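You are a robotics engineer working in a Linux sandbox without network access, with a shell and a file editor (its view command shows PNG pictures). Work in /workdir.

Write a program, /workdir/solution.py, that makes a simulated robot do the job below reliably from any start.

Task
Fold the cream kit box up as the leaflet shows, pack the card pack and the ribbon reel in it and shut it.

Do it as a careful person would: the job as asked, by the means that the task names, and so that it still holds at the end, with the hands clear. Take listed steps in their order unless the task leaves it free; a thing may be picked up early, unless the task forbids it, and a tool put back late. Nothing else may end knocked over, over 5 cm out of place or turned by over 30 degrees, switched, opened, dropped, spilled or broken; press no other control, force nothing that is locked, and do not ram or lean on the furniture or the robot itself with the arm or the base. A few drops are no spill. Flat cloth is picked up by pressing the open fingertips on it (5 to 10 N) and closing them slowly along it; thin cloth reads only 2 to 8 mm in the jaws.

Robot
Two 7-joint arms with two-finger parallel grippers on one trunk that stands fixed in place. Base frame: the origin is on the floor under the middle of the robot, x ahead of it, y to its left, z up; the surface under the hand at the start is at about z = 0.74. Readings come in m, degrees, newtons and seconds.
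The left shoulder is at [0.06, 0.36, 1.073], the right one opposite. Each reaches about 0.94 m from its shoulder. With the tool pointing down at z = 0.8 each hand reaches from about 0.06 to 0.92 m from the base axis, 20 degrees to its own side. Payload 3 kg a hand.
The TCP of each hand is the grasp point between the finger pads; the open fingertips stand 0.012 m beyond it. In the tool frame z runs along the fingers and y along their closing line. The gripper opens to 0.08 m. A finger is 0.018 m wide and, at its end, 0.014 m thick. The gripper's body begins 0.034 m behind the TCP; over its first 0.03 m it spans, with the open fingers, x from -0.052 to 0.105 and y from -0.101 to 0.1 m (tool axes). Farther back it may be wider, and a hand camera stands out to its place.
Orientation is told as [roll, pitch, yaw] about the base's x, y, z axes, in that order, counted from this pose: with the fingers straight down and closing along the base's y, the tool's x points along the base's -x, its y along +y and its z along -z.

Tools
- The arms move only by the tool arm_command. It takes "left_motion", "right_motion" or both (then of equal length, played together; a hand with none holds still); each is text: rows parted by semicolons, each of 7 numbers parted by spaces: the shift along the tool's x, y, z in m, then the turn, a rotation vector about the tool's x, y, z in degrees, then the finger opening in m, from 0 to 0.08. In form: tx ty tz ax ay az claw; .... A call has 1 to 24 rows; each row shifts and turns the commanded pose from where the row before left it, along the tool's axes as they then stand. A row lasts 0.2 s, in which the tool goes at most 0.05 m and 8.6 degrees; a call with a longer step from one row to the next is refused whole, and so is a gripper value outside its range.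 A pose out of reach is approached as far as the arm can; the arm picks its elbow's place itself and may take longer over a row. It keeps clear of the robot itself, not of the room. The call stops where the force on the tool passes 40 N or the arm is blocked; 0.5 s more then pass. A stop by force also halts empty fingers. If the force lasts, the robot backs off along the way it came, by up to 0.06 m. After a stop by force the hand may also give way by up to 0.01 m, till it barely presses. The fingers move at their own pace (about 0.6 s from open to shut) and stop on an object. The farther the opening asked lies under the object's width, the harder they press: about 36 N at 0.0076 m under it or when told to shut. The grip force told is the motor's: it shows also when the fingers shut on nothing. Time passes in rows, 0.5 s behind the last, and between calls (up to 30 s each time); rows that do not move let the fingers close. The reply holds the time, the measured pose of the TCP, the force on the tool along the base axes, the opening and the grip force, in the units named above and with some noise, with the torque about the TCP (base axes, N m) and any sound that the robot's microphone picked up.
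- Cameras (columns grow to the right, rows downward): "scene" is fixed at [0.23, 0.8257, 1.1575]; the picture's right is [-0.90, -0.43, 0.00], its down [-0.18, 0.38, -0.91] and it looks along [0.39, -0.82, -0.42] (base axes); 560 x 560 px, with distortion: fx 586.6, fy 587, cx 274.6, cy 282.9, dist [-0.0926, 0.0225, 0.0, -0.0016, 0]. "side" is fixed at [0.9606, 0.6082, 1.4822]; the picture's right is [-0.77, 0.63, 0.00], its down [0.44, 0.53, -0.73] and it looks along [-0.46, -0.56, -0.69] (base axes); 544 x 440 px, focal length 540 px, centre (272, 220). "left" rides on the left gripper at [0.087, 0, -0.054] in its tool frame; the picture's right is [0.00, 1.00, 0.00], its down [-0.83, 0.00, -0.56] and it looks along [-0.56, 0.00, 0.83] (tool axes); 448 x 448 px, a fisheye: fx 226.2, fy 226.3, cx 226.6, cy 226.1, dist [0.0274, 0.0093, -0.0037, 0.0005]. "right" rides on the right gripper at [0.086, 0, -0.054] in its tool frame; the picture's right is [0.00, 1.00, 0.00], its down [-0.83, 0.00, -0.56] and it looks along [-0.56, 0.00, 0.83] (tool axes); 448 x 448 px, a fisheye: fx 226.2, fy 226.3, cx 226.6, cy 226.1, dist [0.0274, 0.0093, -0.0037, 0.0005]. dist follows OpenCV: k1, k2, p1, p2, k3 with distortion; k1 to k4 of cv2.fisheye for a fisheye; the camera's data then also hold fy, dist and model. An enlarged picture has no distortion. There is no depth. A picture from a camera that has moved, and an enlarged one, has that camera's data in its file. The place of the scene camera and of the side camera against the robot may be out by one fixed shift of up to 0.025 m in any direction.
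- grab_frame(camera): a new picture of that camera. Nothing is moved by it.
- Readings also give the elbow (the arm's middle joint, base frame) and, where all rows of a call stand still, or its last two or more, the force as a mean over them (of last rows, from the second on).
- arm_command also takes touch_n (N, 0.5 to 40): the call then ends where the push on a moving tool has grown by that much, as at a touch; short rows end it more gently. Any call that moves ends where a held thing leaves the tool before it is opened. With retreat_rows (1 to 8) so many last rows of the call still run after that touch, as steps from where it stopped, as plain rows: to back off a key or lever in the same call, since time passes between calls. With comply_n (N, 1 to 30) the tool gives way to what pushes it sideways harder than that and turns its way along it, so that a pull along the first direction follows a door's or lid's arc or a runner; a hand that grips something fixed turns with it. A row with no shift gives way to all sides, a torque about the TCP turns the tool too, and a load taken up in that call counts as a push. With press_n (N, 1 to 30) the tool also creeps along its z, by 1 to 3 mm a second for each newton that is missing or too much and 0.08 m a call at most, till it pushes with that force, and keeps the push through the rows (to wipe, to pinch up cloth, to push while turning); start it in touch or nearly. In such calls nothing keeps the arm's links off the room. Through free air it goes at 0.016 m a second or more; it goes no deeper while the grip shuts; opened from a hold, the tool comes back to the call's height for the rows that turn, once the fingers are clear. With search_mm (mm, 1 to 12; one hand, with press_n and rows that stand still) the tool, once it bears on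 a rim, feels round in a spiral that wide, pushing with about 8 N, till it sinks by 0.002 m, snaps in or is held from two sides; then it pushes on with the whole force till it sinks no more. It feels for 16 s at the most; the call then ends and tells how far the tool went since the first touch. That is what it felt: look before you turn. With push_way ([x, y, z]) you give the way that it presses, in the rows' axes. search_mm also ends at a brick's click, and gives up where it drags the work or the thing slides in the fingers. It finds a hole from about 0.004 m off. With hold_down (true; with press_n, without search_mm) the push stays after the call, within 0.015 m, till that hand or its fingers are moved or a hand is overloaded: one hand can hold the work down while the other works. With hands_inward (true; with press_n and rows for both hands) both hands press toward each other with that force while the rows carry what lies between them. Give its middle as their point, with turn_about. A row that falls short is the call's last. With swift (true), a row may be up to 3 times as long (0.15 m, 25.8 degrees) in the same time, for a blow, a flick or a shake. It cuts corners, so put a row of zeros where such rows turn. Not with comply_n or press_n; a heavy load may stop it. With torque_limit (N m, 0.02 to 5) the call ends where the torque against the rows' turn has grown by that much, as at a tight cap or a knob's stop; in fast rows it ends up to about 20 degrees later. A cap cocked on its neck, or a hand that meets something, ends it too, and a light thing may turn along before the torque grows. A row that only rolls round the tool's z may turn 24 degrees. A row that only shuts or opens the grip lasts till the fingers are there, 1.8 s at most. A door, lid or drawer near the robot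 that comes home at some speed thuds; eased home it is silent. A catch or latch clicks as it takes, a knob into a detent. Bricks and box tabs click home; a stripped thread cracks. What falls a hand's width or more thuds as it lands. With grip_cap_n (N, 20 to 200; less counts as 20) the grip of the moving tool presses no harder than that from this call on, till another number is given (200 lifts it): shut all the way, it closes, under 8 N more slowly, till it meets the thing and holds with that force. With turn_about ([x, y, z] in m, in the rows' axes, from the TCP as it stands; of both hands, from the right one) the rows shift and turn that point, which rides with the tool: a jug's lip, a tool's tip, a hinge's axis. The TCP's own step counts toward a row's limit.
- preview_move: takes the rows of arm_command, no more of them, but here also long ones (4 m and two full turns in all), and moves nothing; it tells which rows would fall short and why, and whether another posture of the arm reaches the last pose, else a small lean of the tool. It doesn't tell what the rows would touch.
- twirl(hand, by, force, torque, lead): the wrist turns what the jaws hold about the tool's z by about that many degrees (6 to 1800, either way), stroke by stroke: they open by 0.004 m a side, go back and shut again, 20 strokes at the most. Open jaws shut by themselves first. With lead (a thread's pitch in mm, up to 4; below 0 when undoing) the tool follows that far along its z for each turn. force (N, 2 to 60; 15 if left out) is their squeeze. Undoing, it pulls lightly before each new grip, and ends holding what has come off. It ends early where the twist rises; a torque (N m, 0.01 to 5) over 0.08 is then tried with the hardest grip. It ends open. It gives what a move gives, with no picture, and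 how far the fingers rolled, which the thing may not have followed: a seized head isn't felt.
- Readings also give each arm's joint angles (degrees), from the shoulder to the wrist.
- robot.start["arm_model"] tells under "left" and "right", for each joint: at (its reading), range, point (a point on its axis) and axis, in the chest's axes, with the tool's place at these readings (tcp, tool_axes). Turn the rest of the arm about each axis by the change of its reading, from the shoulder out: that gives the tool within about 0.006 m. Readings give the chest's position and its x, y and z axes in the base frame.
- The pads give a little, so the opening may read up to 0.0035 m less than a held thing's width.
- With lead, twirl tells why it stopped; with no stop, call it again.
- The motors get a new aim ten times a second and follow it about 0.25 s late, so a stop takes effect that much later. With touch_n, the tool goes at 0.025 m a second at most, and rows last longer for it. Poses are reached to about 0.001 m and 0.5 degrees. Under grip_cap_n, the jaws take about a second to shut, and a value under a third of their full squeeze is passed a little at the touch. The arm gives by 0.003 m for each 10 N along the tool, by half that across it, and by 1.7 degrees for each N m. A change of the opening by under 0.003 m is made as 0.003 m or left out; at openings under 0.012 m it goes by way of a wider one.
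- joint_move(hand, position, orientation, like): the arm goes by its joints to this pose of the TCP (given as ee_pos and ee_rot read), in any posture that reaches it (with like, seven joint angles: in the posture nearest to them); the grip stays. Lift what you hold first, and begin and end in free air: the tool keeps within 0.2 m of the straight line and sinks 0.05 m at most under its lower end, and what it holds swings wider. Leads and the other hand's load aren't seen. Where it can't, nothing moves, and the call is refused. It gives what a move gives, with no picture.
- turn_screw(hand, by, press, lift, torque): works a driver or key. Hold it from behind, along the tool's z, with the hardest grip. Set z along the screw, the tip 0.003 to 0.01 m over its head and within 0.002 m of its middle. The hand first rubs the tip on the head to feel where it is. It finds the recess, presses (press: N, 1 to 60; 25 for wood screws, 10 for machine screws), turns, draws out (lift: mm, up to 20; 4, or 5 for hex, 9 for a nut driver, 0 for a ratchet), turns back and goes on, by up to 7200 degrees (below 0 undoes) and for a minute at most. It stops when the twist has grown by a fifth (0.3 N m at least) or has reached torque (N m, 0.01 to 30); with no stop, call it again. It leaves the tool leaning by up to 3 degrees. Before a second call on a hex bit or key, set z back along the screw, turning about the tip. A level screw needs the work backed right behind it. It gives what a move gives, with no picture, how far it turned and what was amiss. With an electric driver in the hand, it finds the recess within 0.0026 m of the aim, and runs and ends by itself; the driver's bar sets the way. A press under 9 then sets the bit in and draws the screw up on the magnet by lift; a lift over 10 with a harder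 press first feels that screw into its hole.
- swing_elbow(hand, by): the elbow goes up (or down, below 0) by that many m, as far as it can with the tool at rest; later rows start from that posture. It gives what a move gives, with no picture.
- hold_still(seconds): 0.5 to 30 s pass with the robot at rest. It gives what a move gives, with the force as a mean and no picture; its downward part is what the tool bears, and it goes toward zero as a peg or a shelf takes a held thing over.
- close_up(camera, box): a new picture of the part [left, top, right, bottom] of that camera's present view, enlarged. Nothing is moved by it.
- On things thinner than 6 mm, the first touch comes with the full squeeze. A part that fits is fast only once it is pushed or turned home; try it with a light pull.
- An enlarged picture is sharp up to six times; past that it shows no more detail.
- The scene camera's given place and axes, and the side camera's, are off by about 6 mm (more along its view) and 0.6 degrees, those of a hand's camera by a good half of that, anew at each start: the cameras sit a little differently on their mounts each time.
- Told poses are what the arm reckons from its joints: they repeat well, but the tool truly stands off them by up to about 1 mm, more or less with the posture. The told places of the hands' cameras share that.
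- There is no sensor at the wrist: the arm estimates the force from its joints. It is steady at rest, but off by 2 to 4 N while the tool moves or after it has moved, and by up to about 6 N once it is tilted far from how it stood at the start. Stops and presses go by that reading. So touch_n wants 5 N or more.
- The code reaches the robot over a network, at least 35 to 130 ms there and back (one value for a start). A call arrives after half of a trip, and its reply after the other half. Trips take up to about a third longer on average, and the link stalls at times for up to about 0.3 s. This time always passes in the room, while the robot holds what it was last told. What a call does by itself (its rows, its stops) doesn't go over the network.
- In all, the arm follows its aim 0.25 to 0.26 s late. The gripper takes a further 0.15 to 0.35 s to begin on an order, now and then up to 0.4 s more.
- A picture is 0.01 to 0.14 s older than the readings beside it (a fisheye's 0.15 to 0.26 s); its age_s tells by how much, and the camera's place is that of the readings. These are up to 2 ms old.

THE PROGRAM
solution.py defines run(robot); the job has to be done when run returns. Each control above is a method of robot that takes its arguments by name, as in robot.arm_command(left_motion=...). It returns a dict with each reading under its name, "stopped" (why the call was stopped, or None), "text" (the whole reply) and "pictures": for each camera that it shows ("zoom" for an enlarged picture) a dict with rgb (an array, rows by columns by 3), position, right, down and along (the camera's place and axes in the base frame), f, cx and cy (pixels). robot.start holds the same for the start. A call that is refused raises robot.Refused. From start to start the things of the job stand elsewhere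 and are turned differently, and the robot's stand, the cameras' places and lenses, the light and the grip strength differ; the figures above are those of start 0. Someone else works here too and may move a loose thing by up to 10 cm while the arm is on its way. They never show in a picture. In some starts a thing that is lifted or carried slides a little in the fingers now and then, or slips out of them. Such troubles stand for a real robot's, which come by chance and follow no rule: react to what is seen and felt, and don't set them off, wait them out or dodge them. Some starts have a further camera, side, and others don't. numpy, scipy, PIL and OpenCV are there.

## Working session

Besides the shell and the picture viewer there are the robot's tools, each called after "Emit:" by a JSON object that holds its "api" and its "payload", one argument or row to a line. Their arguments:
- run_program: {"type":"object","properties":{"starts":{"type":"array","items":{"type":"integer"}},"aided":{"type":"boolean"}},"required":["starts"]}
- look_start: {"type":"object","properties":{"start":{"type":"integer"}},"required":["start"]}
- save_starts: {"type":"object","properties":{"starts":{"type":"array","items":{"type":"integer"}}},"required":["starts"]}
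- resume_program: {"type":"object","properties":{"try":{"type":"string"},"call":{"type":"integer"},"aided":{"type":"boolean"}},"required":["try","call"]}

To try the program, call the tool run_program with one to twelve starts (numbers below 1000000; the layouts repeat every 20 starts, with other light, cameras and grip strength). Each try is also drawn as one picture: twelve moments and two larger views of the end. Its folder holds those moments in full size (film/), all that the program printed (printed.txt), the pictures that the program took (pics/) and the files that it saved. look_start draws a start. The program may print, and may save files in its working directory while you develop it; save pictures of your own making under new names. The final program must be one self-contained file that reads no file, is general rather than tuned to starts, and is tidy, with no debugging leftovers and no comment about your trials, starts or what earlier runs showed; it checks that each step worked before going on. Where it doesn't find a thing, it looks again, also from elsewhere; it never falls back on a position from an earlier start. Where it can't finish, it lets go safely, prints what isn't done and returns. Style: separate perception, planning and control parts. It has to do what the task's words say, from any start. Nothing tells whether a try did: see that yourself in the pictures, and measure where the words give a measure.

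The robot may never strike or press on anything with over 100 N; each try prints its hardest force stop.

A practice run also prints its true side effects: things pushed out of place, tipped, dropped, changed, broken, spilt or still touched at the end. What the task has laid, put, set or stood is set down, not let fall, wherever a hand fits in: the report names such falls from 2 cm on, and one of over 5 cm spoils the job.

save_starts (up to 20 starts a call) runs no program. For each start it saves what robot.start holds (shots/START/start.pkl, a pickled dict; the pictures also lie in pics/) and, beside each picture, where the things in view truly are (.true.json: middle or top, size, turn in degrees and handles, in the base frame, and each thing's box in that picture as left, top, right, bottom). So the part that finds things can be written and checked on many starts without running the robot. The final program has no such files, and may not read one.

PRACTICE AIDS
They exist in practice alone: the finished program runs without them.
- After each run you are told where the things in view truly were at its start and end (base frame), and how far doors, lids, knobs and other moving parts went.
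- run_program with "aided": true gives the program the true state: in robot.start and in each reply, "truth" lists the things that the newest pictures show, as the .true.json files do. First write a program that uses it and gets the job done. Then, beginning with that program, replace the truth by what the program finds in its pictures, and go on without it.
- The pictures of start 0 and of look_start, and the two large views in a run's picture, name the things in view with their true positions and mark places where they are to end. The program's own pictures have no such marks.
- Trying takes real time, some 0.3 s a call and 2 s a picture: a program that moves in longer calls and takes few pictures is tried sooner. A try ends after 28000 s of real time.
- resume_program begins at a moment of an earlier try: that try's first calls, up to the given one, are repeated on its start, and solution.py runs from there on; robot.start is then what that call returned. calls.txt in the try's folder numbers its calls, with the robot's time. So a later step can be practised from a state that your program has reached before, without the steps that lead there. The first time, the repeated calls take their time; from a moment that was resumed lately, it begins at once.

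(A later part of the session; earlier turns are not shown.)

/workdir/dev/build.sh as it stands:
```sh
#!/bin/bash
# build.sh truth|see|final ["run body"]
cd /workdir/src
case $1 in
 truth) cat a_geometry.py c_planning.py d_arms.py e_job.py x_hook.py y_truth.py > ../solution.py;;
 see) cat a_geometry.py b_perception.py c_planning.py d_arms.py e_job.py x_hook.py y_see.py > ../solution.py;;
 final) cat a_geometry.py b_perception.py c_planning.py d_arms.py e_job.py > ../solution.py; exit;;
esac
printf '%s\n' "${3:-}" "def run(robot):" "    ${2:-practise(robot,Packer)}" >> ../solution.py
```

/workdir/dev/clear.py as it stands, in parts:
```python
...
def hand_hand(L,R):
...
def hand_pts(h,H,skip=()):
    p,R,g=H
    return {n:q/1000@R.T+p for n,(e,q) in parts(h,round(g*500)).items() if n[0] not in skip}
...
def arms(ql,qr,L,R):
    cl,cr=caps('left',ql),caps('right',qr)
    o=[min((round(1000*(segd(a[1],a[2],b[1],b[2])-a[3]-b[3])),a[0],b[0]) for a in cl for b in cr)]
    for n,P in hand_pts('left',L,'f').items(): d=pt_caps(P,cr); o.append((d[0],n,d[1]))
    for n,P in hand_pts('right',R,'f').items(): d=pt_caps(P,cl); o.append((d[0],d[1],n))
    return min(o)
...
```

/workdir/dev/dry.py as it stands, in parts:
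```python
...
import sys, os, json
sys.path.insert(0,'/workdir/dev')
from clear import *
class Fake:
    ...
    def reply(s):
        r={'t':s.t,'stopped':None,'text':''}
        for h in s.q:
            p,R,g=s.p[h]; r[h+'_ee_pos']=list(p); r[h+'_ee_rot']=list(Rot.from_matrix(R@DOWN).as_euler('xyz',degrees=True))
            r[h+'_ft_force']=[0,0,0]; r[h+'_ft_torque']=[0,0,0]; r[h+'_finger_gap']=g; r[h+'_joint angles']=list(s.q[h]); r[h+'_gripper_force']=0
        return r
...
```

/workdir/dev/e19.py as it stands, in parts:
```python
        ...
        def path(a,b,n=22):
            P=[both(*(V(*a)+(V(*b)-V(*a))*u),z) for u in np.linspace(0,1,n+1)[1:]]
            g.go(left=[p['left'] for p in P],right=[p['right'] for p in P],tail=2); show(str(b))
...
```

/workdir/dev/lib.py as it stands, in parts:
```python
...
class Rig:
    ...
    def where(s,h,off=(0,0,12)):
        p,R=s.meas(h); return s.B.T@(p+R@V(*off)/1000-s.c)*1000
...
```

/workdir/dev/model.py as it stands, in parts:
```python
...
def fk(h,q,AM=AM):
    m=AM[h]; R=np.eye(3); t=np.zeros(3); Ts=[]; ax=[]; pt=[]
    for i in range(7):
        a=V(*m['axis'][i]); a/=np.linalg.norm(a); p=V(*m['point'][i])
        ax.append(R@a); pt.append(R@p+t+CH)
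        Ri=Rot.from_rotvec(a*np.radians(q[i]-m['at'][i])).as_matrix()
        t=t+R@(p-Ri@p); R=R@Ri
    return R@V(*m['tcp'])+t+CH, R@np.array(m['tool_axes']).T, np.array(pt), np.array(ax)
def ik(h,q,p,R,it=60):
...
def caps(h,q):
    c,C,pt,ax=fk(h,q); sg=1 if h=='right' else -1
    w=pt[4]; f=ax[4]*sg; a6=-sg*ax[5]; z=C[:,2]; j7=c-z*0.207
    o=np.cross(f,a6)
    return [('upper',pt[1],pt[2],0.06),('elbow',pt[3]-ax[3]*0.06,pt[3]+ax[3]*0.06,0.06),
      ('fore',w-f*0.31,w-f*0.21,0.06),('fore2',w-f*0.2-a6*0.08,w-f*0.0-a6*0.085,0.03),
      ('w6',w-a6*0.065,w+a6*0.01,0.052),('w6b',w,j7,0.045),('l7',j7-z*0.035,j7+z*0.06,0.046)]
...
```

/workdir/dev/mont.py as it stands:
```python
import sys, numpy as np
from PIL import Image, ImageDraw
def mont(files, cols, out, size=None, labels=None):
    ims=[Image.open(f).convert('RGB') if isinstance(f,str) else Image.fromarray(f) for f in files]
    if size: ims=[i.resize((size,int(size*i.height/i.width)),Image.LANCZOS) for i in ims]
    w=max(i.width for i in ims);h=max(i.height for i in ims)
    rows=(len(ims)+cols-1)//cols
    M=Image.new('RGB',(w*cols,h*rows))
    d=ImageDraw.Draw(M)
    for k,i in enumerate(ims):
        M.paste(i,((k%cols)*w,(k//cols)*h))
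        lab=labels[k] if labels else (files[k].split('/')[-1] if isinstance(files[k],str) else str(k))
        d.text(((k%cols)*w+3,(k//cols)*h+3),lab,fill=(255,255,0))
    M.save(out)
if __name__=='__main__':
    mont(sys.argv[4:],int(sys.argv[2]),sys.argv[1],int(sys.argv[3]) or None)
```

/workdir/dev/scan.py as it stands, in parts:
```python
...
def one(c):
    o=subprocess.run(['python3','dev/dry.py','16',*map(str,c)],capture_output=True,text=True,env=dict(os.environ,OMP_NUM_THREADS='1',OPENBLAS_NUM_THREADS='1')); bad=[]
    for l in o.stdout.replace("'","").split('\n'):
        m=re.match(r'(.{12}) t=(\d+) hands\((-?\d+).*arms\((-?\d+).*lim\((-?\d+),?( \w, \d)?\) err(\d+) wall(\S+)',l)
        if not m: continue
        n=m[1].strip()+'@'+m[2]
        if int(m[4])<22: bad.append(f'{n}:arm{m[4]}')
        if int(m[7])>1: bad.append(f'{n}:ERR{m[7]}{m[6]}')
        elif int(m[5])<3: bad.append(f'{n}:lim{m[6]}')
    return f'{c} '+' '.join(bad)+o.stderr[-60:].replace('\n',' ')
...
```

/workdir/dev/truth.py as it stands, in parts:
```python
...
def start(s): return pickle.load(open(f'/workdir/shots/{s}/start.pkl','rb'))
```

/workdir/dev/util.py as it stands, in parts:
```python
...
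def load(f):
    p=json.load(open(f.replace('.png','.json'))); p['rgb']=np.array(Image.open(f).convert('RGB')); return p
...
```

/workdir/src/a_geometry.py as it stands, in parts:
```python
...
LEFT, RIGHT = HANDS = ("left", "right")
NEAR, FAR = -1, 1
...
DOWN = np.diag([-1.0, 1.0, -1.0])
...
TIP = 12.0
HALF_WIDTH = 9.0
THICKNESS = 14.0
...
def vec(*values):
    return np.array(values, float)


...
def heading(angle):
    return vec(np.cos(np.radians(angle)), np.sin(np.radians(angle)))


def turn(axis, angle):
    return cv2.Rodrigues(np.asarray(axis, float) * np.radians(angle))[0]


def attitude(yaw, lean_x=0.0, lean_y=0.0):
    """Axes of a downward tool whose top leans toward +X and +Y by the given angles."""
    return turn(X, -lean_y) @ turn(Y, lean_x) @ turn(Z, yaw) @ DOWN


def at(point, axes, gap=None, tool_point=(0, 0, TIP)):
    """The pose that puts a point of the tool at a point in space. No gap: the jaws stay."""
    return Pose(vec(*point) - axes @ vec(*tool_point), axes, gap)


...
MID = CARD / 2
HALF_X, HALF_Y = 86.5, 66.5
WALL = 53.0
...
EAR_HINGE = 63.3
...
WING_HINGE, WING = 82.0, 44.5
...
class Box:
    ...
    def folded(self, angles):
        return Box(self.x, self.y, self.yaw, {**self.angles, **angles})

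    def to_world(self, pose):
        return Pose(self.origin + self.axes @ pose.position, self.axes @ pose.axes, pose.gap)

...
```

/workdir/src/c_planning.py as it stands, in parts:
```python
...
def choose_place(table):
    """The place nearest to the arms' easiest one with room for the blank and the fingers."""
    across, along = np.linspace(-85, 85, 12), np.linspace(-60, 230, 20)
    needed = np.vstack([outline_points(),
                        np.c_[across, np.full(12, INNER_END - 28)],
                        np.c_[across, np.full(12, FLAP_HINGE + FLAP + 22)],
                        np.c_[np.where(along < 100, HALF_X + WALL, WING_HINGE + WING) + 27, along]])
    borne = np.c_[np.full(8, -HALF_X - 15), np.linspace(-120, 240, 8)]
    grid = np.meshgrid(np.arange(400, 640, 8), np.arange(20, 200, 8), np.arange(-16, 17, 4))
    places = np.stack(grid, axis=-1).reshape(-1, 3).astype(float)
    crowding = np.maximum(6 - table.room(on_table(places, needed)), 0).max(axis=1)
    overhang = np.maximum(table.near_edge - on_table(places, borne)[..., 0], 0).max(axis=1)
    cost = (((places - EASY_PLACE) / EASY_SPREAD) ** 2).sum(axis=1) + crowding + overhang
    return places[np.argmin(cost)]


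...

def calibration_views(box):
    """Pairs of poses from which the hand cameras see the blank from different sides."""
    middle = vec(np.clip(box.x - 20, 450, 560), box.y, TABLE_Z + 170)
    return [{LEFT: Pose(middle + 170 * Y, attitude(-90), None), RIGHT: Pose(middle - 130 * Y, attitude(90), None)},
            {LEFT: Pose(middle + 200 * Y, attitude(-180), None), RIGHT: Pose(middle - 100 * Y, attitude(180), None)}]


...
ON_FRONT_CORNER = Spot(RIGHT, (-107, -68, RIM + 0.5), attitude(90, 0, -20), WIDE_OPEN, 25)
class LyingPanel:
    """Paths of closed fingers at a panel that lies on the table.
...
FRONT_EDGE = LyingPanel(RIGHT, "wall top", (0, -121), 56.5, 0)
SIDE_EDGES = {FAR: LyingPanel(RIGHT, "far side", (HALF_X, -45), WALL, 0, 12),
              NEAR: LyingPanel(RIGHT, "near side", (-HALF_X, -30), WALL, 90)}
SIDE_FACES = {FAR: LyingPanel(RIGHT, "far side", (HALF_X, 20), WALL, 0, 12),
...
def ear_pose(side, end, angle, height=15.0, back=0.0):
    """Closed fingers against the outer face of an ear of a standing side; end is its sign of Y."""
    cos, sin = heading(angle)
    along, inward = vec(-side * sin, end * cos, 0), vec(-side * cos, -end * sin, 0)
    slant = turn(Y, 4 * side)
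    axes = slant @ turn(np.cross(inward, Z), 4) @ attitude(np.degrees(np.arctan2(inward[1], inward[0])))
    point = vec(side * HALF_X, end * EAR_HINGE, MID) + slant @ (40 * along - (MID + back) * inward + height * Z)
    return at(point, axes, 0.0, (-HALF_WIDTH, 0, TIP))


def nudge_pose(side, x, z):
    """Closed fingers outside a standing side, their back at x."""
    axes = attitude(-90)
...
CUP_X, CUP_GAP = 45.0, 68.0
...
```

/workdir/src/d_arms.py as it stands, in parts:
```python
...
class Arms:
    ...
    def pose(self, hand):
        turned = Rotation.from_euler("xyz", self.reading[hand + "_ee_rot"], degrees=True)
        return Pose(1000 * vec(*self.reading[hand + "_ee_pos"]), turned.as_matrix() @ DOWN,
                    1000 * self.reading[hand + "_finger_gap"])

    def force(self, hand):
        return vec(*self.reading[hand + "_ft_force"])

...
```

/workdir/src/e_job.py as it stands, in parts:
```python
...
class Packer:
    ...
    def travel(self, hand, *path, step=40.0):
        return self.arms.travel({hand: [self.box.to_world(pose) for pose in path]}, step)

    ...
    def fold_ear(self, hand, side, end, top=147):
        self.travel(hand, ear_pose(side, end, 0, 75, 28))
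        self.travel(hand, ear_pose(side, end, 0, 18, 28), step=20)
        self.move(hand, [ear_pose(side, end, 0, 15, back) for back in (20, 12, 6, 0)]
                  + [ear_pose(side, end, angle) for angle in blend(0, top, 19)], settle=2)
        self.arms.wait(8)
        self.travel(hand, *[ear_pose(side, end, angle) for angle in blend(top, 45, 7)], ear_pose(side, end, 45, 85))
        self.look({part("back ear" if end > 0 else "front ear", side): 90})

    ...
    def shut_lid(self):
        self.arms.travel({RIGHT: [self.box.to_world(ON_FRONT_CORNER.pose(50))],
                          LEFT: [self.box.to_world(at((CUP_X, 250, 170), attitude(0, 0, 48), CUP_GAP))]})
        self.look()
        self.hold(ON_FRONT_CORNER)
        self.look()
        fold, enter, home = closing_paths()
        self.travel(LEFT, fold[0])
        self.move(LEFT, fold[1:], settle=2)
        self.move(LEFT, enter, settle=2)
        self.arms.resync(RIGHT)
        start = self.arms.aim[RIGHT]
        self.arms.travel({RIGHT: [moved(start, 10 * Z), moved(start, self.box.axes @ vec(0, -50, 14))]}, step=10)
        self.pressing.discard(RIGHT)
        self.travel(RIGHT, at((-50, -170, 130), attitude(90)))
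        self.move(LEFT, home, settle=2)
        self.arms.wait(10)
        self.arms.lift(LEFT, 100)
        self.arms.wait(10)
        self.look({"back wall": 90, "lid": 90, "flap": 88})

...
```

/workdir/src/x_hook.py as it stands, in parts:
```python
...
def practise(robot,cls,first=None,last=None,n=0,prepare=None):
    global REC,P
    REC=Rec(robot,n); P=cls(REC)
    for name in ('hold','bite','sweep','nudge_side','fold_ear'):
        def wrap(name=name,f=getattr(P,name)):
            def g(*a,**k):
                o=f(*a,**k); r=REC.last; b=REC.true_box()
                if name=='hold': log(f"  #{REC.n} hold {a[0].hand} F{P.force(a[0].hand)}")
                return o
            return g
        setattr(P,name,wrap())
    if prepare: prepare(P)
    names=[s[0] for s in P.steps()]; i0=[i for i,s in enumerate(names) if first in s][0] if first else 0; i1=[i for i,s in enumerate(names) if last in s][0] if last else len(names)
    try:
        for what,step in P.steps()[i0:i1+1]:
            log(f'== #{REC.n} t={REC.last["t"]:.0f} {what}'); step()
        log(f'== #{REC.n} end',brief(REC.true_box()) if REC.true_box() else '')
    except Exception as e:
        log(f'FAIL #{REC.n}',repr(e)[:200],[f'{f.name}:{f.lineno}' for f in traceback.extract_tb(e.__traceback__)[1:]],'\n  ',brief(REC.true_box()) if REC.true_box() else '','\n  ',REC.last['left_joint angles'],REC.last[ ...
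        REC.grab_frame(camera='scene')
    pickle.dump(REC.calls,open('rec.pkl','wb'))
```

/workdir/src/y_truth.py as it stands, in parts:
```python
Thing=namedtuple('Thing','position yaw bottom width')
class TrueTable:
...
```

```bash
cd /workdir; cat > dev/dry2.py <<'E'
"""dry run of src/*: dry2.py x y yaw [first last]; prints clearances for each look"""
import os
os.environ['OMP_NUM_THREADS']=os.environ['OPENBLAS_NUM_THREADS']='1'
import sys, inspect
sys.path.insert(0,'/workdir/dev')
from clear import *
import ikreal
G={}
exec(''.join(open('/workdir/src/'+f).read() for f in ('a_geometry.py','c_planning.py','d_arms.py','e_job.py')),G)
pose=[float(v) for v in sys.argv[1:4]]; ALL=os.environ.get('ALL'); LEAF=float(os.environ.get('LEAF',172))
class Fake:
    class Refused(Exception): pass
    def __init__(s):
        s.start=dict(TR.start(0))
        s.q={h:np.array(s.start[h+'_joint angles'],float) for h in ('left','right')}
        s.p={h:(V(*s.start[h+'_ee_pos']),rpy(s.start[h+'_ee_rot']),0.08) for h in s.q}
        for h in s.q: s.q[h],_=track(h,s.q[h],*s.p[h][:2])
        s.t=0; s.n=0; s.reset(); s.P=None
    def reset(s): s.o=dict(hands=(999,),arms=(999,),lim=(999,),err=(0,),wall=(999,),leaf=(999,))
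    def put(s,k,v,big=False):
        if (v>s.o[k][:len(v)]) if big else (v<s.o[k][:len(v)]): s.o[k]=v+(s.where,)
    def reply(s):
        r={'t':s.t,'stopped':None,'text':''}
        for h in s.q:
            p,R,g=s.p[h]; r[h+'_ee_pos']=list(p); r[h+'_ee_rot']=list(Rot.from_matrix(R@DOWN).as_euler('xyz',degrees=True))
            r[h+'_ft_force']=[0,0,0]; r[h+'_ft_torque']=[0,0,0]; r[h+'_finger_gap']=g; r[h+'_joint angles']=list(s.q[h]); r[h+'_gripper_force']=0; r[h+'_elbow']=list(fk(h,s.q[h])[2][3])
        return r
    def swing_elbow(s,hand,by):
        s.q[hand]=ikreal.swing(hand,s.q[hand],by); return s.reply()
    def arm_command(s,left_motion=None,right_motion=None,**kw):
        s.where='/'.join(f'{f.function}:{f.lineno-OFF}' for f in inspect.stack()[1:7][::-1] if f.function not in ('move','travel','<module>','<lambda>','go') and f.lineno>OFF)
        M={h:[[float(v) for v in r.split()] for r in m.split(';')] for h,m in (('left',left_motion),('right',right_motion)) if m}
        n=len(next(iter(M.values()))); assert n<=24; s.n+=1
        for i in range(n):
            for h,m in M.items():
                p,R,g=s.p[h]; r=m[i]; assert np.linalg.norm(r[:3])<=0.05 and np.linalg.norm(r[3:6])<=8.6,(r,s.where)
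                s.p[h]=(p+R@V(*r[:3]),R@Rot.from_rotvec(r[3:6],degrees=True).as_matrix(),r[6])
                s.q[h],e=ikreal.step(h,s.q[h],*s.p[h][:2]); s.put('err',(round(e*1000),h[0]),True)
                lo,hi=np.array(AM[h]['range']).T; d=np.minimum(s.q[h]-lo,hi-s.q[h]); s.put('lim',(round(d.min()),h[0]+str(int(d.argmin())+1)))
            s.t+=0.2
            if i%3==2 or i==n-1:
                s.put('wall',(round(1000*min(min(a[1],b[1])-r for n,a,b,r in caps('right',s.q['right']))),))
                if np.linalg.norm(s.p['left'][0]-s.p['right'][0])<0.3: s.put('hands',hand_hand(s.p['left'],s.p['right']))
                s.put('arms',arms(s.q['left'],s.q['right'],s.p['left'],s.p['right']))
                for h in M:
                    for nm,Q in hand_pts(h,s.p[h]).items():
                        Q=(Q*1000-s.P.box.origin)@s.P.box.axes; s.put('leaf',(round((LEAF+0.72*Q[:,2]-Q[:,0]).min()*0.81),h[0],nm))
        s.t+=0.5
        return s.reply()
    def hold_still(s,seconds): s.t+=seconds; return s.reply()
OFF=sum(len(open('/workdir/src/'+f).read().split('\n'))-1 for f in ('a_geometry.py','c_planning.py','d_arms.py'))
def report():
    o=F.o; bad={'hands':o['hands'][0]<18,'arms':o['arms'][0]<28,'lim':o['lim'][0]<4,'err':o['err'][0]>1,'wall':o['wall'][0]<-510,'leaf':o['leaf'][0]<5}
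    t=' '.join(f"{k}{v}".replace("'","").replace(' ','') for k,v in o.items() if bad[k] or (ALL and len(v)>1))
    if t: print(f'#{F.n}',t,*([np.round(F.q['left']),np.round(F.q['right'])] if os.environ.get('Q') else []))
    F.reset()
class Eyes:
    def __init__(s,*a): pass
    def track(s,box,expected): report(); return box.folded(expected)
    def find_thing(s,name):
        from collections import namedtuple
        return namedtuple('T','position yaw bottom width')(V(pose[0]+(60 if 'reel' in name else -70),-200,756),0,748,55)
G['Eyes']=Eyes
F=Fake(); P=F.P=G['Packer'](F); P.box=G['Box'](*pose)
P.arms.travel({h:[p] for h,p in G['calibration_views'](P.box)[0].items()}); F.reset()
steps=P.steps(); names=[s[0] for s in steps]
i0=[i for i,s in enumerate(names) if sys.argv[4] in s][0] if len(sys.argv)>4 else 2
i1=[i for i,s in enumerate(names) if sys.argv[5] in s][0] if len(sys.argv)>5 else 99
for what,step in steps[i0:i1+1]: step()
report(); print(pose,'calls',F.n,'t',round(F.t))
E
cat > dev/ikreal.py <<'E'
from clear import *
def step(h,q,p,R): return ik(h,q,p,R,it=8)
E
time python3 dev/dry2.py 485 90 0
```

```text
#49 hands(8,cam,bar,raise_sides:152/bite:65)
#70 leaf(-15,r,cam,fold_ears:167/fold_ear:83)
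#95 leaf(-15,l,cam,fold_ears:175/fold_ear:83)
#104 wall(-574,raise_front_wall:190)
#108 arms(24,w6,bar,raise_front_wall:194) wall(-565,raise_front_wall:193)
#116 wall(-519,lock_front_wall:205)
#153 leaf(3,l,block,fold_wings:230/fold_wing:244/sweep:76)
#253 hands(-11,bar,bar,shut_lid:323) arms(18,w6,l7,shut_lid:323)
[485.0, 90.0, 0.0] calls 253 t 630
real	0m11.155s
user	0m10.902s
sys	0m0.056s
```

```bash
cd /workdir; python3 - <<'E'
import re
p='src/c_planning.py'; s=open(p).read()
s=s.replace('''    cos, sin = heading(angle)
    along, inward = vec(-side * sin, end * cos, 0), vec(-side * cos, -end * sin, 0)
    slant = turn(Y, 4 * side)
    axes = slant @ turn(np.cross(inward, Z), 4) @ attitude(np.degrees(np.arctan2(inward[1], inward[0])))
    point = vec(side * HALF_X, end * EAR_HINGE, MID) + slant @ (40 * along - (MID + back) * inward + height * Z)
    return at(point, axes, 0.0, (-HALF_WIDTH, 0, TIP))
''','''    cos, sin = heading(angle)
    along, inward = vec(-side * sin, end * cos, 0), vec(-side * cos, -end * sin, 0)
    lead = max(0.0, 25 - angle)
    slant = turn(Y, 4 * side)
    yaw = np.degrees(np.arctan2(inward[1], inward[0])) + side * end * lead
    axes = slant @ turn(np.cross(inward, Z), 4) @ attitude(yaw)
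    back += MID + THICKNESS * heading(lead)[1]
    point = 40 * along - back * inward + (height + 0.7 * lead) * Z
    return at(vec(side * HALF_X, end * EAR_HINGE, MID) + slant @ point, axes, 0.0, (-HALF_WIDTH, 0, TIP))
''')
s=s.replace('''(HALF_X, -45), WALL, 0, 12),
              NEAR: LyingPanel(RIGHT, "near side", (-HALF_X, -30), WALL, 90)}''','''(HALF_X, -35), WALL, 0, 12),
              NEAR: LyingPanel(RIGHT, "near side", (-HALF_X, -35), WALL, 180, -12)}''')
s=s.replace("np.c_[np.where(along < 100, HALF_X + WALL, WING_HINGE + WING) + 27, along]","np.c_[np.full(20, HALF_X + WALL + 29), along]")
open(p,'w').write(s)
p='src/e_job.py'; s=open(p).read()
s=s.replace("ear_pose(side, end, 0, 75, 28)","ear_pose(side, end, 0, 65, 16)").replace("ear_pose(side, end, 0, 18, 28)","ear_pose(side, end, 0, 15, 16)").replace("for back in (20, 12, 6, 0)","for back in (10, 5, 0)")
s=s.replace('''        self.arms.travel({RIGHT: [self.box.to_world(ON_FRONT_CORNER.pose(50))],
                          LEFT: [self.box.to_world(at((CUP_X, 250, 170), attitude(0, 0, 48), CUP_GAP))]})
''','''        self.travel(RIGHT, ON_FRONT_CORNER.pose(50))
        self.travel(LEFT, at((CUP_X, 250, 170), attitude(0, 0, 48), CUP_GAP))
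''')
open(p,'w').write(s)
E
python3 dev/dry2.py 485 90 0 & python3 dev/dry2.py 440 125 -8; wait
```

```text
#35 hands(14,bar,bar,raise_sides:152/bite:61)
#50 hands(13,bar,bar,raise_sides:152/bite:61)
#71 leaf(3,r,cam,fold_ears:167/fold_ear:83)
#90 lim(0,l1,fold_ears:175/fold_ear:84) err(40,l,fold_ears:175/fold_ear:82)
#96 lim(0,l3,fold_ears:175/fold_ear:82) err(2,l,fold_ears:175/fold_ear:84) leaf(3,l,cam,fold_ears:175/fold_ear:83)
#105 wall(-512,raise_front_wall:190)
#154 leaf(3,l,block,fold_wings:230/fold_wing:244/sweep:76)
#187 arms(3,fore2,l7,crease_flap:250)
#199 arms(-9,w6,l7,crease_flap:254/bite:65)
#203 arms(-10,w6,l7,crease_flap:256/sweep:77)
#210 arms(-5,fore2,l7,raise_back_wall:260/release:39)
#217 arms(19,w6,l7,raise_back_wall:272)
#255 hands(-11,bar,bar,shut_lid:323) arms(-44,w6,pilot,shut_lid:321)
[440.0, 125.0, -8.0] calls 255 t 631
#35 hands(15,bar,bar,raise_sides:152/bite:61)
#50 hands(14,bar,bar,raise_sides:152/bite:61)
#71 leaf(3,r,cam,fold_ears:167/fold_ear:83)
#96 leaf(3,l,cam,fold_ears:175/fold_ear:83)
#105 wall(-570,raise_front_wall:190)
#109 arms(24,w6,bar,raise_front_wall:194) wall(-563,raise_front_wall:193)
#154 leaf(3,l,block,fold_wings:230/fold_wing:244/sweep:76)
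#255 hands(-11,bar,bar,shut_lid:323) arms(18,w6,l7,shut_lid:323)
[485.0, 90.0, 0.0] calls 255 t 632
```

```bash
cd /workdir; sed -n '321p;323p' src/e_job.py; sed -i 's/self.travel(RIGHT, at((-50, -170, 130), attitude(90)))/self.travel(RIGHT, at((-60, -200, 140), attitude(90)))/' src/e_job.py; sed -i 's/(HALF_X, -35), WALL, 0, 12/(HALF_X, -40), WALL, 0, 12/; s/(-HALF_X, -35), WALL, 180, -12/(-HALF_X, -40), WALL, 180, -12/' src/c_planning.py; ALL=1 python3 dev/dry2.py 485 90 0 shut; dev/build.sh truth
```

```text
        self.move(LEFT, home, settle=2)
        self.arms.lift(LEFT, 100)
#3 hands(138,block,block,shut_lid:308) arms(156,w6,w6,shut_lid:307) lim(21,l4,shut_lid:308) err(0,r,shut_lid:307) wall(-420,shut_lid:307) leaf(161,l,bar,shut_lid:308)
#7 arms(324,bar,l7,shut_lid:310/hold:33) lim(29,r4,shut_lid:310/hold:33) err(0,r,shut_lid:310/hold:33) wall(-420,shut_lid:310/hold:33) leaf(200,r,bar,shut_lid:310/hold:35)
#16 hands(10,bar,pilot,shut_lid:323) arms(1,w6,l7,shut_lid:315) lim(22,r4,shut_lid:318) err(0,r,shut_lid:318) wall(-422,shut_lid:318) leaf(122,l,block,shut_lid:321)
[485.0, 90.0, 0.0] calls 16 t 61
```

```bash
cd /workdir; sed -i 's/at((-60, -200, 140), attitude(90))/at((-60, -240, 140), attitude(90))/' src/e_job.py; dev/build.sh truth
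```

```text
(no output)
```

Emit:
{"api": "run_program", "payload": {
  "starts": [1,15,11],
  "aided": true
}}

```text
start 1: the program ran to its end; ended at 36 s after 29 calls; force stops 1, the hardest at 40 N; side effects: none; picture: runs/053_start1/film.png
truly, at the start (base frame, m): cream kit box middle [0.539, 0.065, 0.741], turned -14.0 degrees; card pack middle [0.54, -0.22, 0.756], turned -98.0 degrees; cream kit box inside top [0.539, 0.067, 0.743], turned -14.0 degrees; ribbon reel middle [0.668, -0.245, 0.756], turned -101.0 degrees; cream kit box back wall middle [0.561, 0.156, 0.741], turned to -0.0 degrees (shut 90.0, open 0.0); cream kit box left back ear middle [0.451, 0.182, 0.741], turned to 0.0 degrees (shut 90.0, open 0.0); cream kit box lid middle [0.582, 0.241, 0.741], turned to -0.0 degrees (shut 90.0, open 0.0); cream kit box left side middle [0.429, 0.092, 0.741], turned to -0.0 degrees (shut 90.0, open 0.0); cream kit box left lid wing middle [0.484, 0.269, 0.741], turned to 0.0 degrees (shut 90.0, open 0.0); cream kit box right back ear middle [0.671, 0.128, 0.741], turned to 0.0 degrees (shut 90.0, open 0.0); cream kit box right side middle [0.649, 0.038, 0.741], turned to -0.0 degrees (shut 90.0, open 0.0); cream kit box right lid wing middle [0.682, 0.22, 0.741], turned to 0.0 degrees (shut 90.0, open 0.0); goods board middle [0.609, -0.233, 0.744], turned -101.0 degrees; cream kit box front wall middle [0.516, -0.025, 0.741], turned to -0.0 degrees (shut 90.0, open 0.0); cream kit box lid flap middle [0.602, 0.322, 0.741], turned to 0.0 degrees (shut 90.0, open 0.0); leaflet middle [0.818, 0.127, 0.873], turned -95.0 degrees
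truly, at the end (base frame, m): cream kit box middle [0.53, 0.099, 0.742], turned -16.0 degrees; card pack middle [0.54, -0.22, 0.756], turned -98.0 degrees; cream kit box inside top [0.531, 0.1, 0.743], turned -16.0 degrees; ribbon reel middle [0.668, -0.245, 0.756], turned -101.0 degrees; cream kit box lid flap middle [0.604, 0.353, 0.742], turned to 0.0 degrees (shut 90.0, open 0.0); cream kit box inner wall middle [0.488, -0.048, 0.741], turned to 0.0 degrees (shut 90.0, open 0.0); cream kit box wall top middle [0.496, -0.02, 0.741], turned to -0.0 degrees (shut 90.0, open 0.0); cream kit box right front ear middle [0.613, -0.022, 0.742], turned to 0.0 degrees (shut 90.0, open 0.0); cream kit box left lid wing middle [0.484, 0.304, 0.742], turned to 0.0 degrees (shut 90.0, open 0.0); cream kit box front wall middle [0.504, 0.009, 0.742], turned to -0.0 degrees (shut 90.0, open 0.0); cream kit box lid middle [0.581, 0.273, 0.741], turned to -0.0 degrees (shut 90.0, open 0.0); goods board middle [0.609, -0.233, 0.744], turned -101.0 degrees; cream kit box right side middle [0.639, 0.067, 0.742], turned to 0.0 degrees (shut 90.0, open 0.0); cream kit box right lid wing middle [0.679, 0.247, 0.741], turned to 0.0 degrees (shut 90.0, open 0.0); cream kit box left back ear middle [0.447, 0.219, 0.742], turned to 0.0 degrees (shut 90.0, open 0.0); cream kit box back wall middle [0.556, 0.188, 0.741], turned to 0.0 degrees (shut 90.0, open 0.0)
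truly, parts that move: cream kit box back wall turns from 90 (shut) to 0 (open) degrees: -0 at the start, -0 to -0 on the way, 0 at the end; cream kit box left back ear turns from 90 (shut) to 0 (open) degrees: 0 at the start, 0 to 0 on the way, 0 at the end; cream kit box lid turns from 90 (shut) to 0 (open) degrees: -0 at the start, -0 to -0 on the way, -0 at the end; cream kit box left side turns from 90 (shut) to 0 (open) degrees: -0 at the start, -0 to -0 on the way, -0 at the end; cream kit box left lid wing turns from 90 (shut) to 0 (open) degrees: 0 at the start, 0 to 0 on the way, 0 at the end; cream kit box right back ear turns from 90 (shut) to 0 (open) degrees: 0 at the start, 0 to 0 on the way, 0 at the end; cream kit box right side turns from 90 (shut) to 0 (open) degrees: -0 at the start, -0 to -0 on the way, 0 at the end; cream kit box right lid wing turns from 90 (shut) to 0 (open) degrees: 0 at the start, 0 to 0 on the way, 0 at the end

start 15: the program ran to its end; ended at 250 s after 131 calls; force stops 0; side effects: kitbox front is still touched; picture: runs/053_start15/film.png
truly, at the start (base frame, m): cream kit box middle [0.422, 0.168, 0.741], turned 0.0 degrees; card pack middle [0.446, -0.186, 0.756], turned -76.0 degrees; cream kit box inside top [0.422, 0.17, 0.743], turned 0.0 degrees; ribbon reel middle [0.573, -0.162, 0.756], turned -79.0 degrees; leaflet middle [0.721, 0.217, 0.873], turned -101.0 degrees; cream kit box right back ear middle [0.534, 0.261, 0.741], turned to 0.0 degrees (shut 90.0, open 0.0); cream kit box right lid wing middle [0.523, 0.352, 0.741], turned to 0.0 degrees (shut 90.0, open 0.0); cream kit box right side middle [0.535, 0.168, 0.741], turned to -0.0 degrees (shut 90.0, open 0.0);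 cream kit box back wall middle [0.421, 0.261, 0.741], turned to -0.0 degrees (shut 90.0, open 0.0); cream kit box lid middle [0.421, 0.349, 0.741], turned to -0.0 degrees (shut 90.0, open 0.0); cream kit box lid flap middle [0.421, 0.433, 0.741], turned to 0.0 degrees (shut 90.0, open 0.0); goods board middle [0.515, -0.173, 0.744], turned -79.0 degrees; cream kit box right front ear middle [0.535, 0.076, 0.741], turned to -0.0 degrees (shut 90.0, open 0.0); cream kit box left lid wing middle [0.319, 0.352, 0.741], turned to 0.0 degrees (shut 90.0, open 0.0); cream kit box left back ear middle [0.308, 0.26, 0.741], turned to 0.0 degrees (shut 90.0, open 0.0); cream kit box front wall middle [0.422, 0.075, 0.741], turned to -0.0 degrees (shut 90.0, open 0.0)
truly, at the end (base frame, m): cream kit box middle [0.416, 0.121, 0.742], turned 0.0 degrees; card pack middle [0.446, -0.186, 0.756], turned -76.0 degrees; cream kit box inside top [0.416, 0.123, 0.743], turned 0.0 degrees; ribbon reel middle [0.573, -0.162, 0.756], turned -79.0 degrees; cream kit box wall top middle [0.416, -0.002, 0.742], turned to 3.0 degrees (shut 90.0, open 0.0); cream kit box front wall middle [0.416, 0.028, 0.741], turned to -0.2 degrees (shut 90.0, open 0.0); cream kit box inner wall middle [0.416, -0.028, 0.754], turned to 26.4 degrees (shut 90.0, open 0.0); cream kit box left back ear middle [0.319, 0.213, 0.767], turned to -11.1 degrees (shut 90.0, open 0.0); cream kit box right front ear middle [0.478, 0.056, 0.773], turned to 85.8 degrees (shut 90.0, open 0.0); cream kit box left front ear middle [0.354, 0.056, 0.772], turned to 86.2 degrees (shut 90.0, open 0.0); cream kit box left lid wing middle [0.314, 0.305, 0.742], turned to 0.4 degrees (shut 90.0, open 0.0); cream kit box left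 side middle [0.325, 0.121, 0.768], turned to 81.3 degrees (shut 90.0, open 0.0); cream kit box right side middle [0.507, 0.121, 0.768], turned to 79.9 degrees (shut 90.0, open 0.0); cream kit box back wall middle [0.415, 0.214, 0.742], turned to -0.1 degrees (shut 90.0, open 0.0); cream kit box lid middle [0.415, 0.302, 0.742], turned to 0.1 degrees (shut 90.0, open 0.0); goods board middle [0.515, -0.173, 0.744], turned -79.0 degrees
truly, parts that move: cream kit box right back ear turns from 90 (shut) to 0 (open) degrees: 0 at the start, -17.3 to 0.1 on the way, -5.1 at the end; cream kit box right lid wing turns from 90 (shut) to 0 (open) degrees: 0 at the start, 0 to 0.3 on the way, 0.3 at the end; cream kit box right side turns from 90 (shut) to 0 (open) degrees: -0 at the start, -0 to 144 on the way, 79.9 at the end; cream kit box back wall turns from 90 (shut) to 0 (open) degrees: -0 at the start, -0.1 to 0.2 on the way, -0.1 at the end; cream kit box lid turns from 90 (shut) to 0 (open) degrees: -0 at the start, -0.2 to 0.1 on the way, 0.1 at the end; cream kit box lid flap turns from 90 (shut) to 0 (open) degrees: 0 at the start, 0 to 0.1 on the way, 0.1 at the end; cream kit box right front ear turns from 90 (shut) to 0 (open) degrees: -0 at the start, -17.1 to 145 on the way, 85.8 at the end; cream kit box left lid wing turns from 90 (shut) to 0 (open) degrees: 0 at the start, 0 to 0.4 on the way, 0.4 at the end

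start 11: the program ran to its end; ended at 92 s after 66 calls; force stops 0; side effects: none; picture: runs/053_start11/film.png
truly, at the start (base frame, m): cream kit box middle [0.686, 0.09, 0.741], turned 15.0 degrees; card pack middle [0.662, -0.247, 0.756], turned -92.0 degrees; cream kit box inside top [0.686, 0.091, 0.743], turned 15.0 degrees; ribbon reel middle [0.792, -0.257, 0.756], turned -95.0 degrees; cream kit box lid middle [0.64, 0.265, 0.741], turned to -0.0 degrees (shut 90.0, open 0.0); cream kit box left lid wing middle [0.541, 0.243, 0.741], turned to 0.0 degrees (shut 90.0, open 0.0); cream kit box back wall middle [0.663, 0.18, 0.741], turned to -0.0 degrees (shut 90.0, open 0.0); cream kit box lid flap middle [0.62, 0.346, 0.741], turned to 0.0 degrees (shut 90.0, open 0.0); cream kit box left back ear middle [0.553, 0.151, 0.741], turned to 0.0 degrees (shut 90.0, open 0.0); cream kit box right lid wing middle [0.738, 0.294, 0.741], turned to 0.0 degrees (shut 90.0, open 0.0); cream kit box right back ear middle [0.772, 0.208, 0.741], turned to 0.0 degrees (shut 90.0, open 0.0); cream kit box left side middle [0.576, 0.061, 0.741], turned to -0.0 degrees (shut 90.0, open 0.0); cream kit box right side middle [0.796, 0.118, 0.741], turned to -0.0 degrees (shut 90.0, open 0.0); goods board middle [0.732, -0.252, 0.744], turned -95.0 degrees; cream kit box front wall middle [0.709, 0.0, 0.741], turned to -0.0 degrees (shut 90.0, open 0.0); cream kit box left front ear middle [0.6, -0.028, 0.741], turned to -0.0 degrees (shut 90.0, open 0.0)
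truly, at the end (base frame, m): cream kit box middle [0.624, 0.091, 0.741], turned 18.0 degrees; card pack middle [0.662, -0.247, 0.756], turned -92.0 degrees; cream kit box inside top [0.624, 0.093, 0.743], turned 18.0 degrees; ribbon reel middle [0.792, -0.257, 0.756], turned -95.0 degrees; cream kit box lid flap middle [0.543, 0.343, 0.742], turned to -0.0 degrees (shut 90.0, open 0.0); cream kit box left front ear middle [0.545, -0.031, 0.742], turned to 0.0 degrees (shut 90.0, open 0.0); cream kit box right lid wing middle [0.665, 0.298, 0.742], turned to 0.0 degrees (shut 90.0, open 0.0); cream kit box lid middle [0.569, 0.264, 0.742], turned to 0.0 degrees (shut 90.0, open 0.0); cream kit box left side middle [0.517, 0.057, 0.742], turned to 0.0 degrees (shut 90.0, open 0.0); cream kit box right back ear middle [0.704, 0.214, 0.742], turned to 0.0 degrees (shut 90.0, open 0.0); cream kit box left lid wing middle [0.471, 0.236, 0.742], turned to 0.0 degrees (shut 90.0, open 0.0); cream kit box back wall middle [0.596, 0.18, 0.741], turned to 0.0 degrees (shut 90.0, open 0.0); cream kit box wall top middle [0.662, -0.026, 0.742], turned to -0.0 degrees (shut 90.0, open 0.0); cream kit box front wall middle [0.653, 0.003, 0.742], turned to 0.0 degrees (shut 90.0, open 0.0); cream kit box inner wall middle [0.671, -0.054, 0.742], turned to -0.0 degrees (shut 90.0, open 0.0); cream kit box left back ear middle [0.488, 0.145, 0.742], turned to 0.0 degrees (shut 90.0, open 0.0)
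truly, parts that move: cream kit box lid turns from 90 (shut) to 0 (open) degrees: -0 at the start, -0 to -0 on the way, 0 at the end; cream kit box left lid wing turns from 90 (shut) to 0 (open) degrees: 0 at the start, 0 to 0 on the way, 0 at the end; cream kit box back wall turns from 90 (shut) to 0 (open) degrees: -0 at the start, -0 to -0 on the way, 0 at the end; cream kit box lid flap turns from 90 (shut) to 0 (open) degrees: 0 at the start, 0 to 0 on the way, -0 at the end; cream kit box left back ear turns from 90 (shut) to 0 (open) degrees: 0 at the start, 0 to 0 on the way, 0 at the end; cream kit box right lid wing turns from 90 (shut) to 0 (open) degrees: 0 at the start, 0 to 0 on the way, 0 at the end; cream kit box right back ear turns from 90 (shut) to 0 (open) degrees: 0 at the start, 0 to 0 on the way, 0 at the end; cream kit box left side turns from 90 (shut) to 0 (open) degrees: -0 at the start, -0 to -0 on the way, 0 at the end
```

```bash
cd /workdir; for s in 1 15 11; do cat runs/053_start$s/log.txt | cut -c1-260; done
```

```text
== #0 t=0 find the box
  #3 survey (538.9,65.2,-13.9)  
  #6 calib (539.0,65.2,-13.9)  
  #9 calib (539.0,65.2,-13.9)  
  goal [488.  92.   0.] 2
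== #9 t=10 slide the blank within reach
  #13 look (539.0,65.2,-13.9)  
  #22 look (530.3,99.0,-16.2)  
  #26 look (530.3,99.0,-16.2)  
   #28 ! stopped in row 4 (left hand): the force on the tool passed its limit at 40 N (the readings are from after the stop); the commanded pose is now the measured one
FAIL #28 Blocked('stopped in row 4 (left hand): the force on the tool passed its limit at 40 N (the readings are from after the stop); the commanded pose is now the measured one') ['place_blank:714', 'slide_blank:697', 'move:549'] 
   (530.3,99.0,-16.2)  
   [4.4, 29.1, -5.8, 136.1, 11.0, 15.4, -80.0] [10.4, 37.3, 16.6, 120.8, -24.2, 25.0, -71.5] [0.0, -0.8, 0.7] [0.8, 0.6, 0.7]
== #0 t=0 find the box
  #3 survey (421.6,167.6,0.2)  
  #6 calib (421.6,167.6,0.2)  
  #9 calib (421.6,167.6,0.2)  
  goal [416. 116.   0.] 2
== #9 t=10 slide the blank within reach
  #13 look (421.6,167.7,0.2)  
  #20 look (414.7,118.4,-0.5)  
== #20 t=25 raise the sides
  #24 look (414.8,118.4,-0.5)  
  #28 hold left F[-0.2 -4.7 29.8]
  #31 look (414.7,118.4,-0.4)  
  #43 look (414.7,120.4,-0.5) WT=3 IW=27 
  #59 look (412.6,120.3,-1.2) fs=19 
  #76 look (416.3,120.3,-0.1) ns=18 
  #81 hold left F[ 3.4 -3.  28.5]
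  #84 look (415.9,120.7,-0.0)  
  #91 look (415.9,120.7,-0.0) ns=87 nfe=-11 nbe=-11 
  #94 look (415.8,120.7,-0.0)  
  #101 look (415.8,121.1,-0.0) fs=86 ffe=-5 fbe=-5 
== #101 t=170 fold the ears in
  #110 look (415.8,121.3,0.1) fs=80 ffe=86 
  #119 look (415.6,121.4,0.2) ns=81 nfe=86 
  #124 hold right F[ 2.2  0.4 26. ]
  #128 look (415.6,121.3,0.2)  
   #130 ! left hand out of reach, approached as far as the arm can: row 10 (row 10: joint 4 at its end (1 is at the shoulder); short by 0.006 m and 2.0 degrees)
FAIL #130 Blocked('out of reach') ['fold_ears:753', 'g:967', 'fold_ear:660', 'travel:599', 'travel:556', 'move:549'] 
   (415.6,121.3,0.2) WT=3 IW=26 ns=81 nfe=86 nbe=-11 fs=80 ffe=86 fbe=-5 
   [-28.2, -45.0, 92.3, 173.7, 90.2, 37.9, -49.8] [6.5, 37.8, 27.8, 135.7, -40.0, 1.8, -22.4] [2.0, 1.1, 0.3] [2.4, 0.2, 24.0]
== #0 t=0 find the box
  #3 survey (686.0,89.9,14.6)  
  #6 calib (686.0,89.9,14.6)  
  #9 calib (686.0,89.9,14.6)  
  goal [544.  92.   0.] 1
== #9 t=10 slide the blank within reach
  #13 look (686.0,89.9,14.6)  
  #23 look (655.8,81.1,23.0)  
  #27 look (655.8,81.1,23.0)  
  #37 look (638.7,88.0,20.4)  
  #41 look (638.7,88.0,20.4)  
  #51 look (629.9,91.3,19.1)  
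  #55 look (629.9,91.3,19.1)  
  #65 look (624.4,91.4,17.9)  
FAIL #65 Unfinished('the blank could not be slid to where it can be folded') ['place_blank:715'] 
   (624.4,91.4,17.9)  
   [-19.4, 19.5, 17.4, 128.3, -11.1, 33.3, -121.4] [37.1, 12.8, -2.7, 138.0, 0.9, 29.4, -12.5] [0.3, -0.2, 0.4] [1.3, -2.0, -0.8]
```

```bash
cd /workdir; cat > dev/rec.py <<'E'
import sys,pickle,numpy as np
np.set_printoptions(precision=1,suppress=True,linewidth=200)
d,a,b=sys.argv[1],int(sys.argv[2]),int(sys.argv[3]); names=sys.argv[4:]
for n,name,kw,r,ang,box in pickle.load(open(f'/workdir/runs/{d}/rec.pkl','rb')):
    if a<=n<=b and 'left_ee_pos' in r and name!='grab_frame':
        o=f'#{n}'
        for h in ('left','right'):
            if h+'_motion' in kw or name!='arm_command': o+=f" {h[0].upper()}{np.array(r[h+'_ee_pos'])*1000} F{np.array(r[h+'_ft_force'])} g{r[h+'_finger_gap']*1000:.0f}"+(f" q{np.round(r[h+'_joint angles']).astype(int)}" if 'q' in names else '')
        print(o,np.round(np.array(box['centre'][:2])*1000).astype(int),int(box['yaw']),f"t{box['tilt']}" if box['tilt'] else '',' '.join(f"{ang.get(k)}" for k in names if k!='q'),r.get('heard') or '')
E
python3 dev/rec.py 053_start1 14 28; python3 dev/rec.py 053_start11 14 23; python3 dev/mont.py dev/m.png 3 448 runs/053_start1/pics/{012_left,013_right,021_left,022_right,025_left,029_scene}.png
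```

```text
#14 L[546.4 354.2 759.7] F[-0.2  1.   0.2] g42 R[ 568.2 -119.2  760. ] F[ 0.5  0.3 -0.8] g51 [539  65] -14   
#15 L[546.4 355.3 752.4] F[-0.9 -1.6  7.1] g42 R[ 569.1 -118.7  753. ] F[ 1.1 -0.4  3.9] g51 [539  65] -14   
#16 L[546.6 355.4 753.6] F[ 0.2 -0.4  1. ] g42 R[ 568.3 -117.9  754.7] F[-0.6 -0.1 -0.7] g51 [539  65] -14   
#17 L[488.4 366.7 753.9] F[2.3 0.  0.3] g42 R[ 564.1 -102.1  753.8] F[0.6 0.8 0.6] g51 [536  76] -15   
#18 L[429.4 374.8 753.4] F[ 1.7 -1.3  0.3] g42 R[562.1 -82.2 754.1] F[-0.8  0.5 -0.2] g51 [532  95] -16   
#19 L[426.1 374.6 753. ] F[ 2.  -0.1 -0.4] g42 R[560.6 -78.4 754.2] F[0.5 0.3 0.4] g51 [531  99] -16   
#20 L[425.4 375.3 862.2] F[-0.8 -0.7 -0.8] g42 R[560.1 -80.2 862.2] F[0.8 0.2 0.5] g51 [530  99] -16   
#23 L[549.1 387.8 902.2] F[-0.5  0.2  0.3] g42 R[552.1 -85.9 901.6] F[ 0.7  0.6 -0.4] g51 [530  99] -16   
#24 L[550.  389.6 811.6] F[-0.1  0.2  1.5] g42 R[552.1 -85.7 812.1] F[-1.1  1.3  0.5] g51 [530  99] -16   
#27 L[549.1 388.  759.5] F[-0.3 -0.3  0.6] g42 R[552.3 -85.7 759.6] F[0.  0.3 0.3] g51 [530  99] -16   
#28 L[549.2 387.5 752.3] F[ 0.  -0.8  0.7] g42 R[551.9 -86.  753.3] F[0.8 0.6 0.7] g51 [530  99] -16   
#14 L[675.5 379.9 759.5] F[-0.7  0.1  2.1] g42 R[659.3 -93.9 759.7] F[-0.1 -3.  -1.4] g51 [686  90] 15   
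#15 L[674.8 379.3 752.4] F[-1.6  0.1  6.6] g42 R[659.2 -95.3 752.3] F[-2.2 -4.9  3.8] g51 [686  90] 15   
#16 L[674.8 379.  753.4] F[-0.2  0.3  1.7] g42 R[659.3 -95.2 754. ] F[ 0.1 -3.5 -1.5] g51 [686  90] 15   
#17 L[656.5 380.7 753.9] F[-0.8  0.   1.1] g42 R[606.2 -91.  753.6] F[-0.5 -3.7 -0.7] g51 [665  94] 14   
#18 L[636.8 379.7 753.4] F[-0.7 -0.1  0.4] g42 R[553.5 -87.9 753.2] F[ 0.  -1.7 -1.5] g51 [661  89] 18   
#19 L[618.  376.8 753.2] F[0.  0.  0.6] g42 R[501.6 -83.2 753.7] F[ 0.8 -3.4 -2.4] g51 [658  84] 21   
#20 L[606.1 375.1 753.2] F[-1.  -0.1  1.1] g42 R[472.2 -78.8 753.3] F[ 0.  -1.1 -1.4] g51 [656  81] 23   
#21 L[606.3 375.  862.2] F[-0.6  0.1  1. ] g42 R[470.5 -79.9 861.6] F[ 1.7 -4.1  0.5] g51 [656  81] 23   Traceback (most recent call last):
  File "/workdir/dev/mont.py", line 16, in <module>
    mont(sys.argv[4:],int(sys.argv[2]),sys.argv[1],int(sys.argv[3]) or None)
    ~~~~^^^^^^^^^^^^^^^^^^^^^^^^^^^^^^^^^^^^^^^^^^^^^^^^^^^^^^^^^^^^^^^^^^^^
  File "/workdir/dev/mont.py", line 4, in mont
    ims=[Image.open(f).convert('RGB') if isinstance(f,str) else Image.fromarray(f) for f in files]
         ~~~~~~~~~~^^^
    fp = builtins.open(filename, "rb")
FileNotFoundError: [Errno 2] No such file or directory: 'runs/053_start1/pics/012_left.png'
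```

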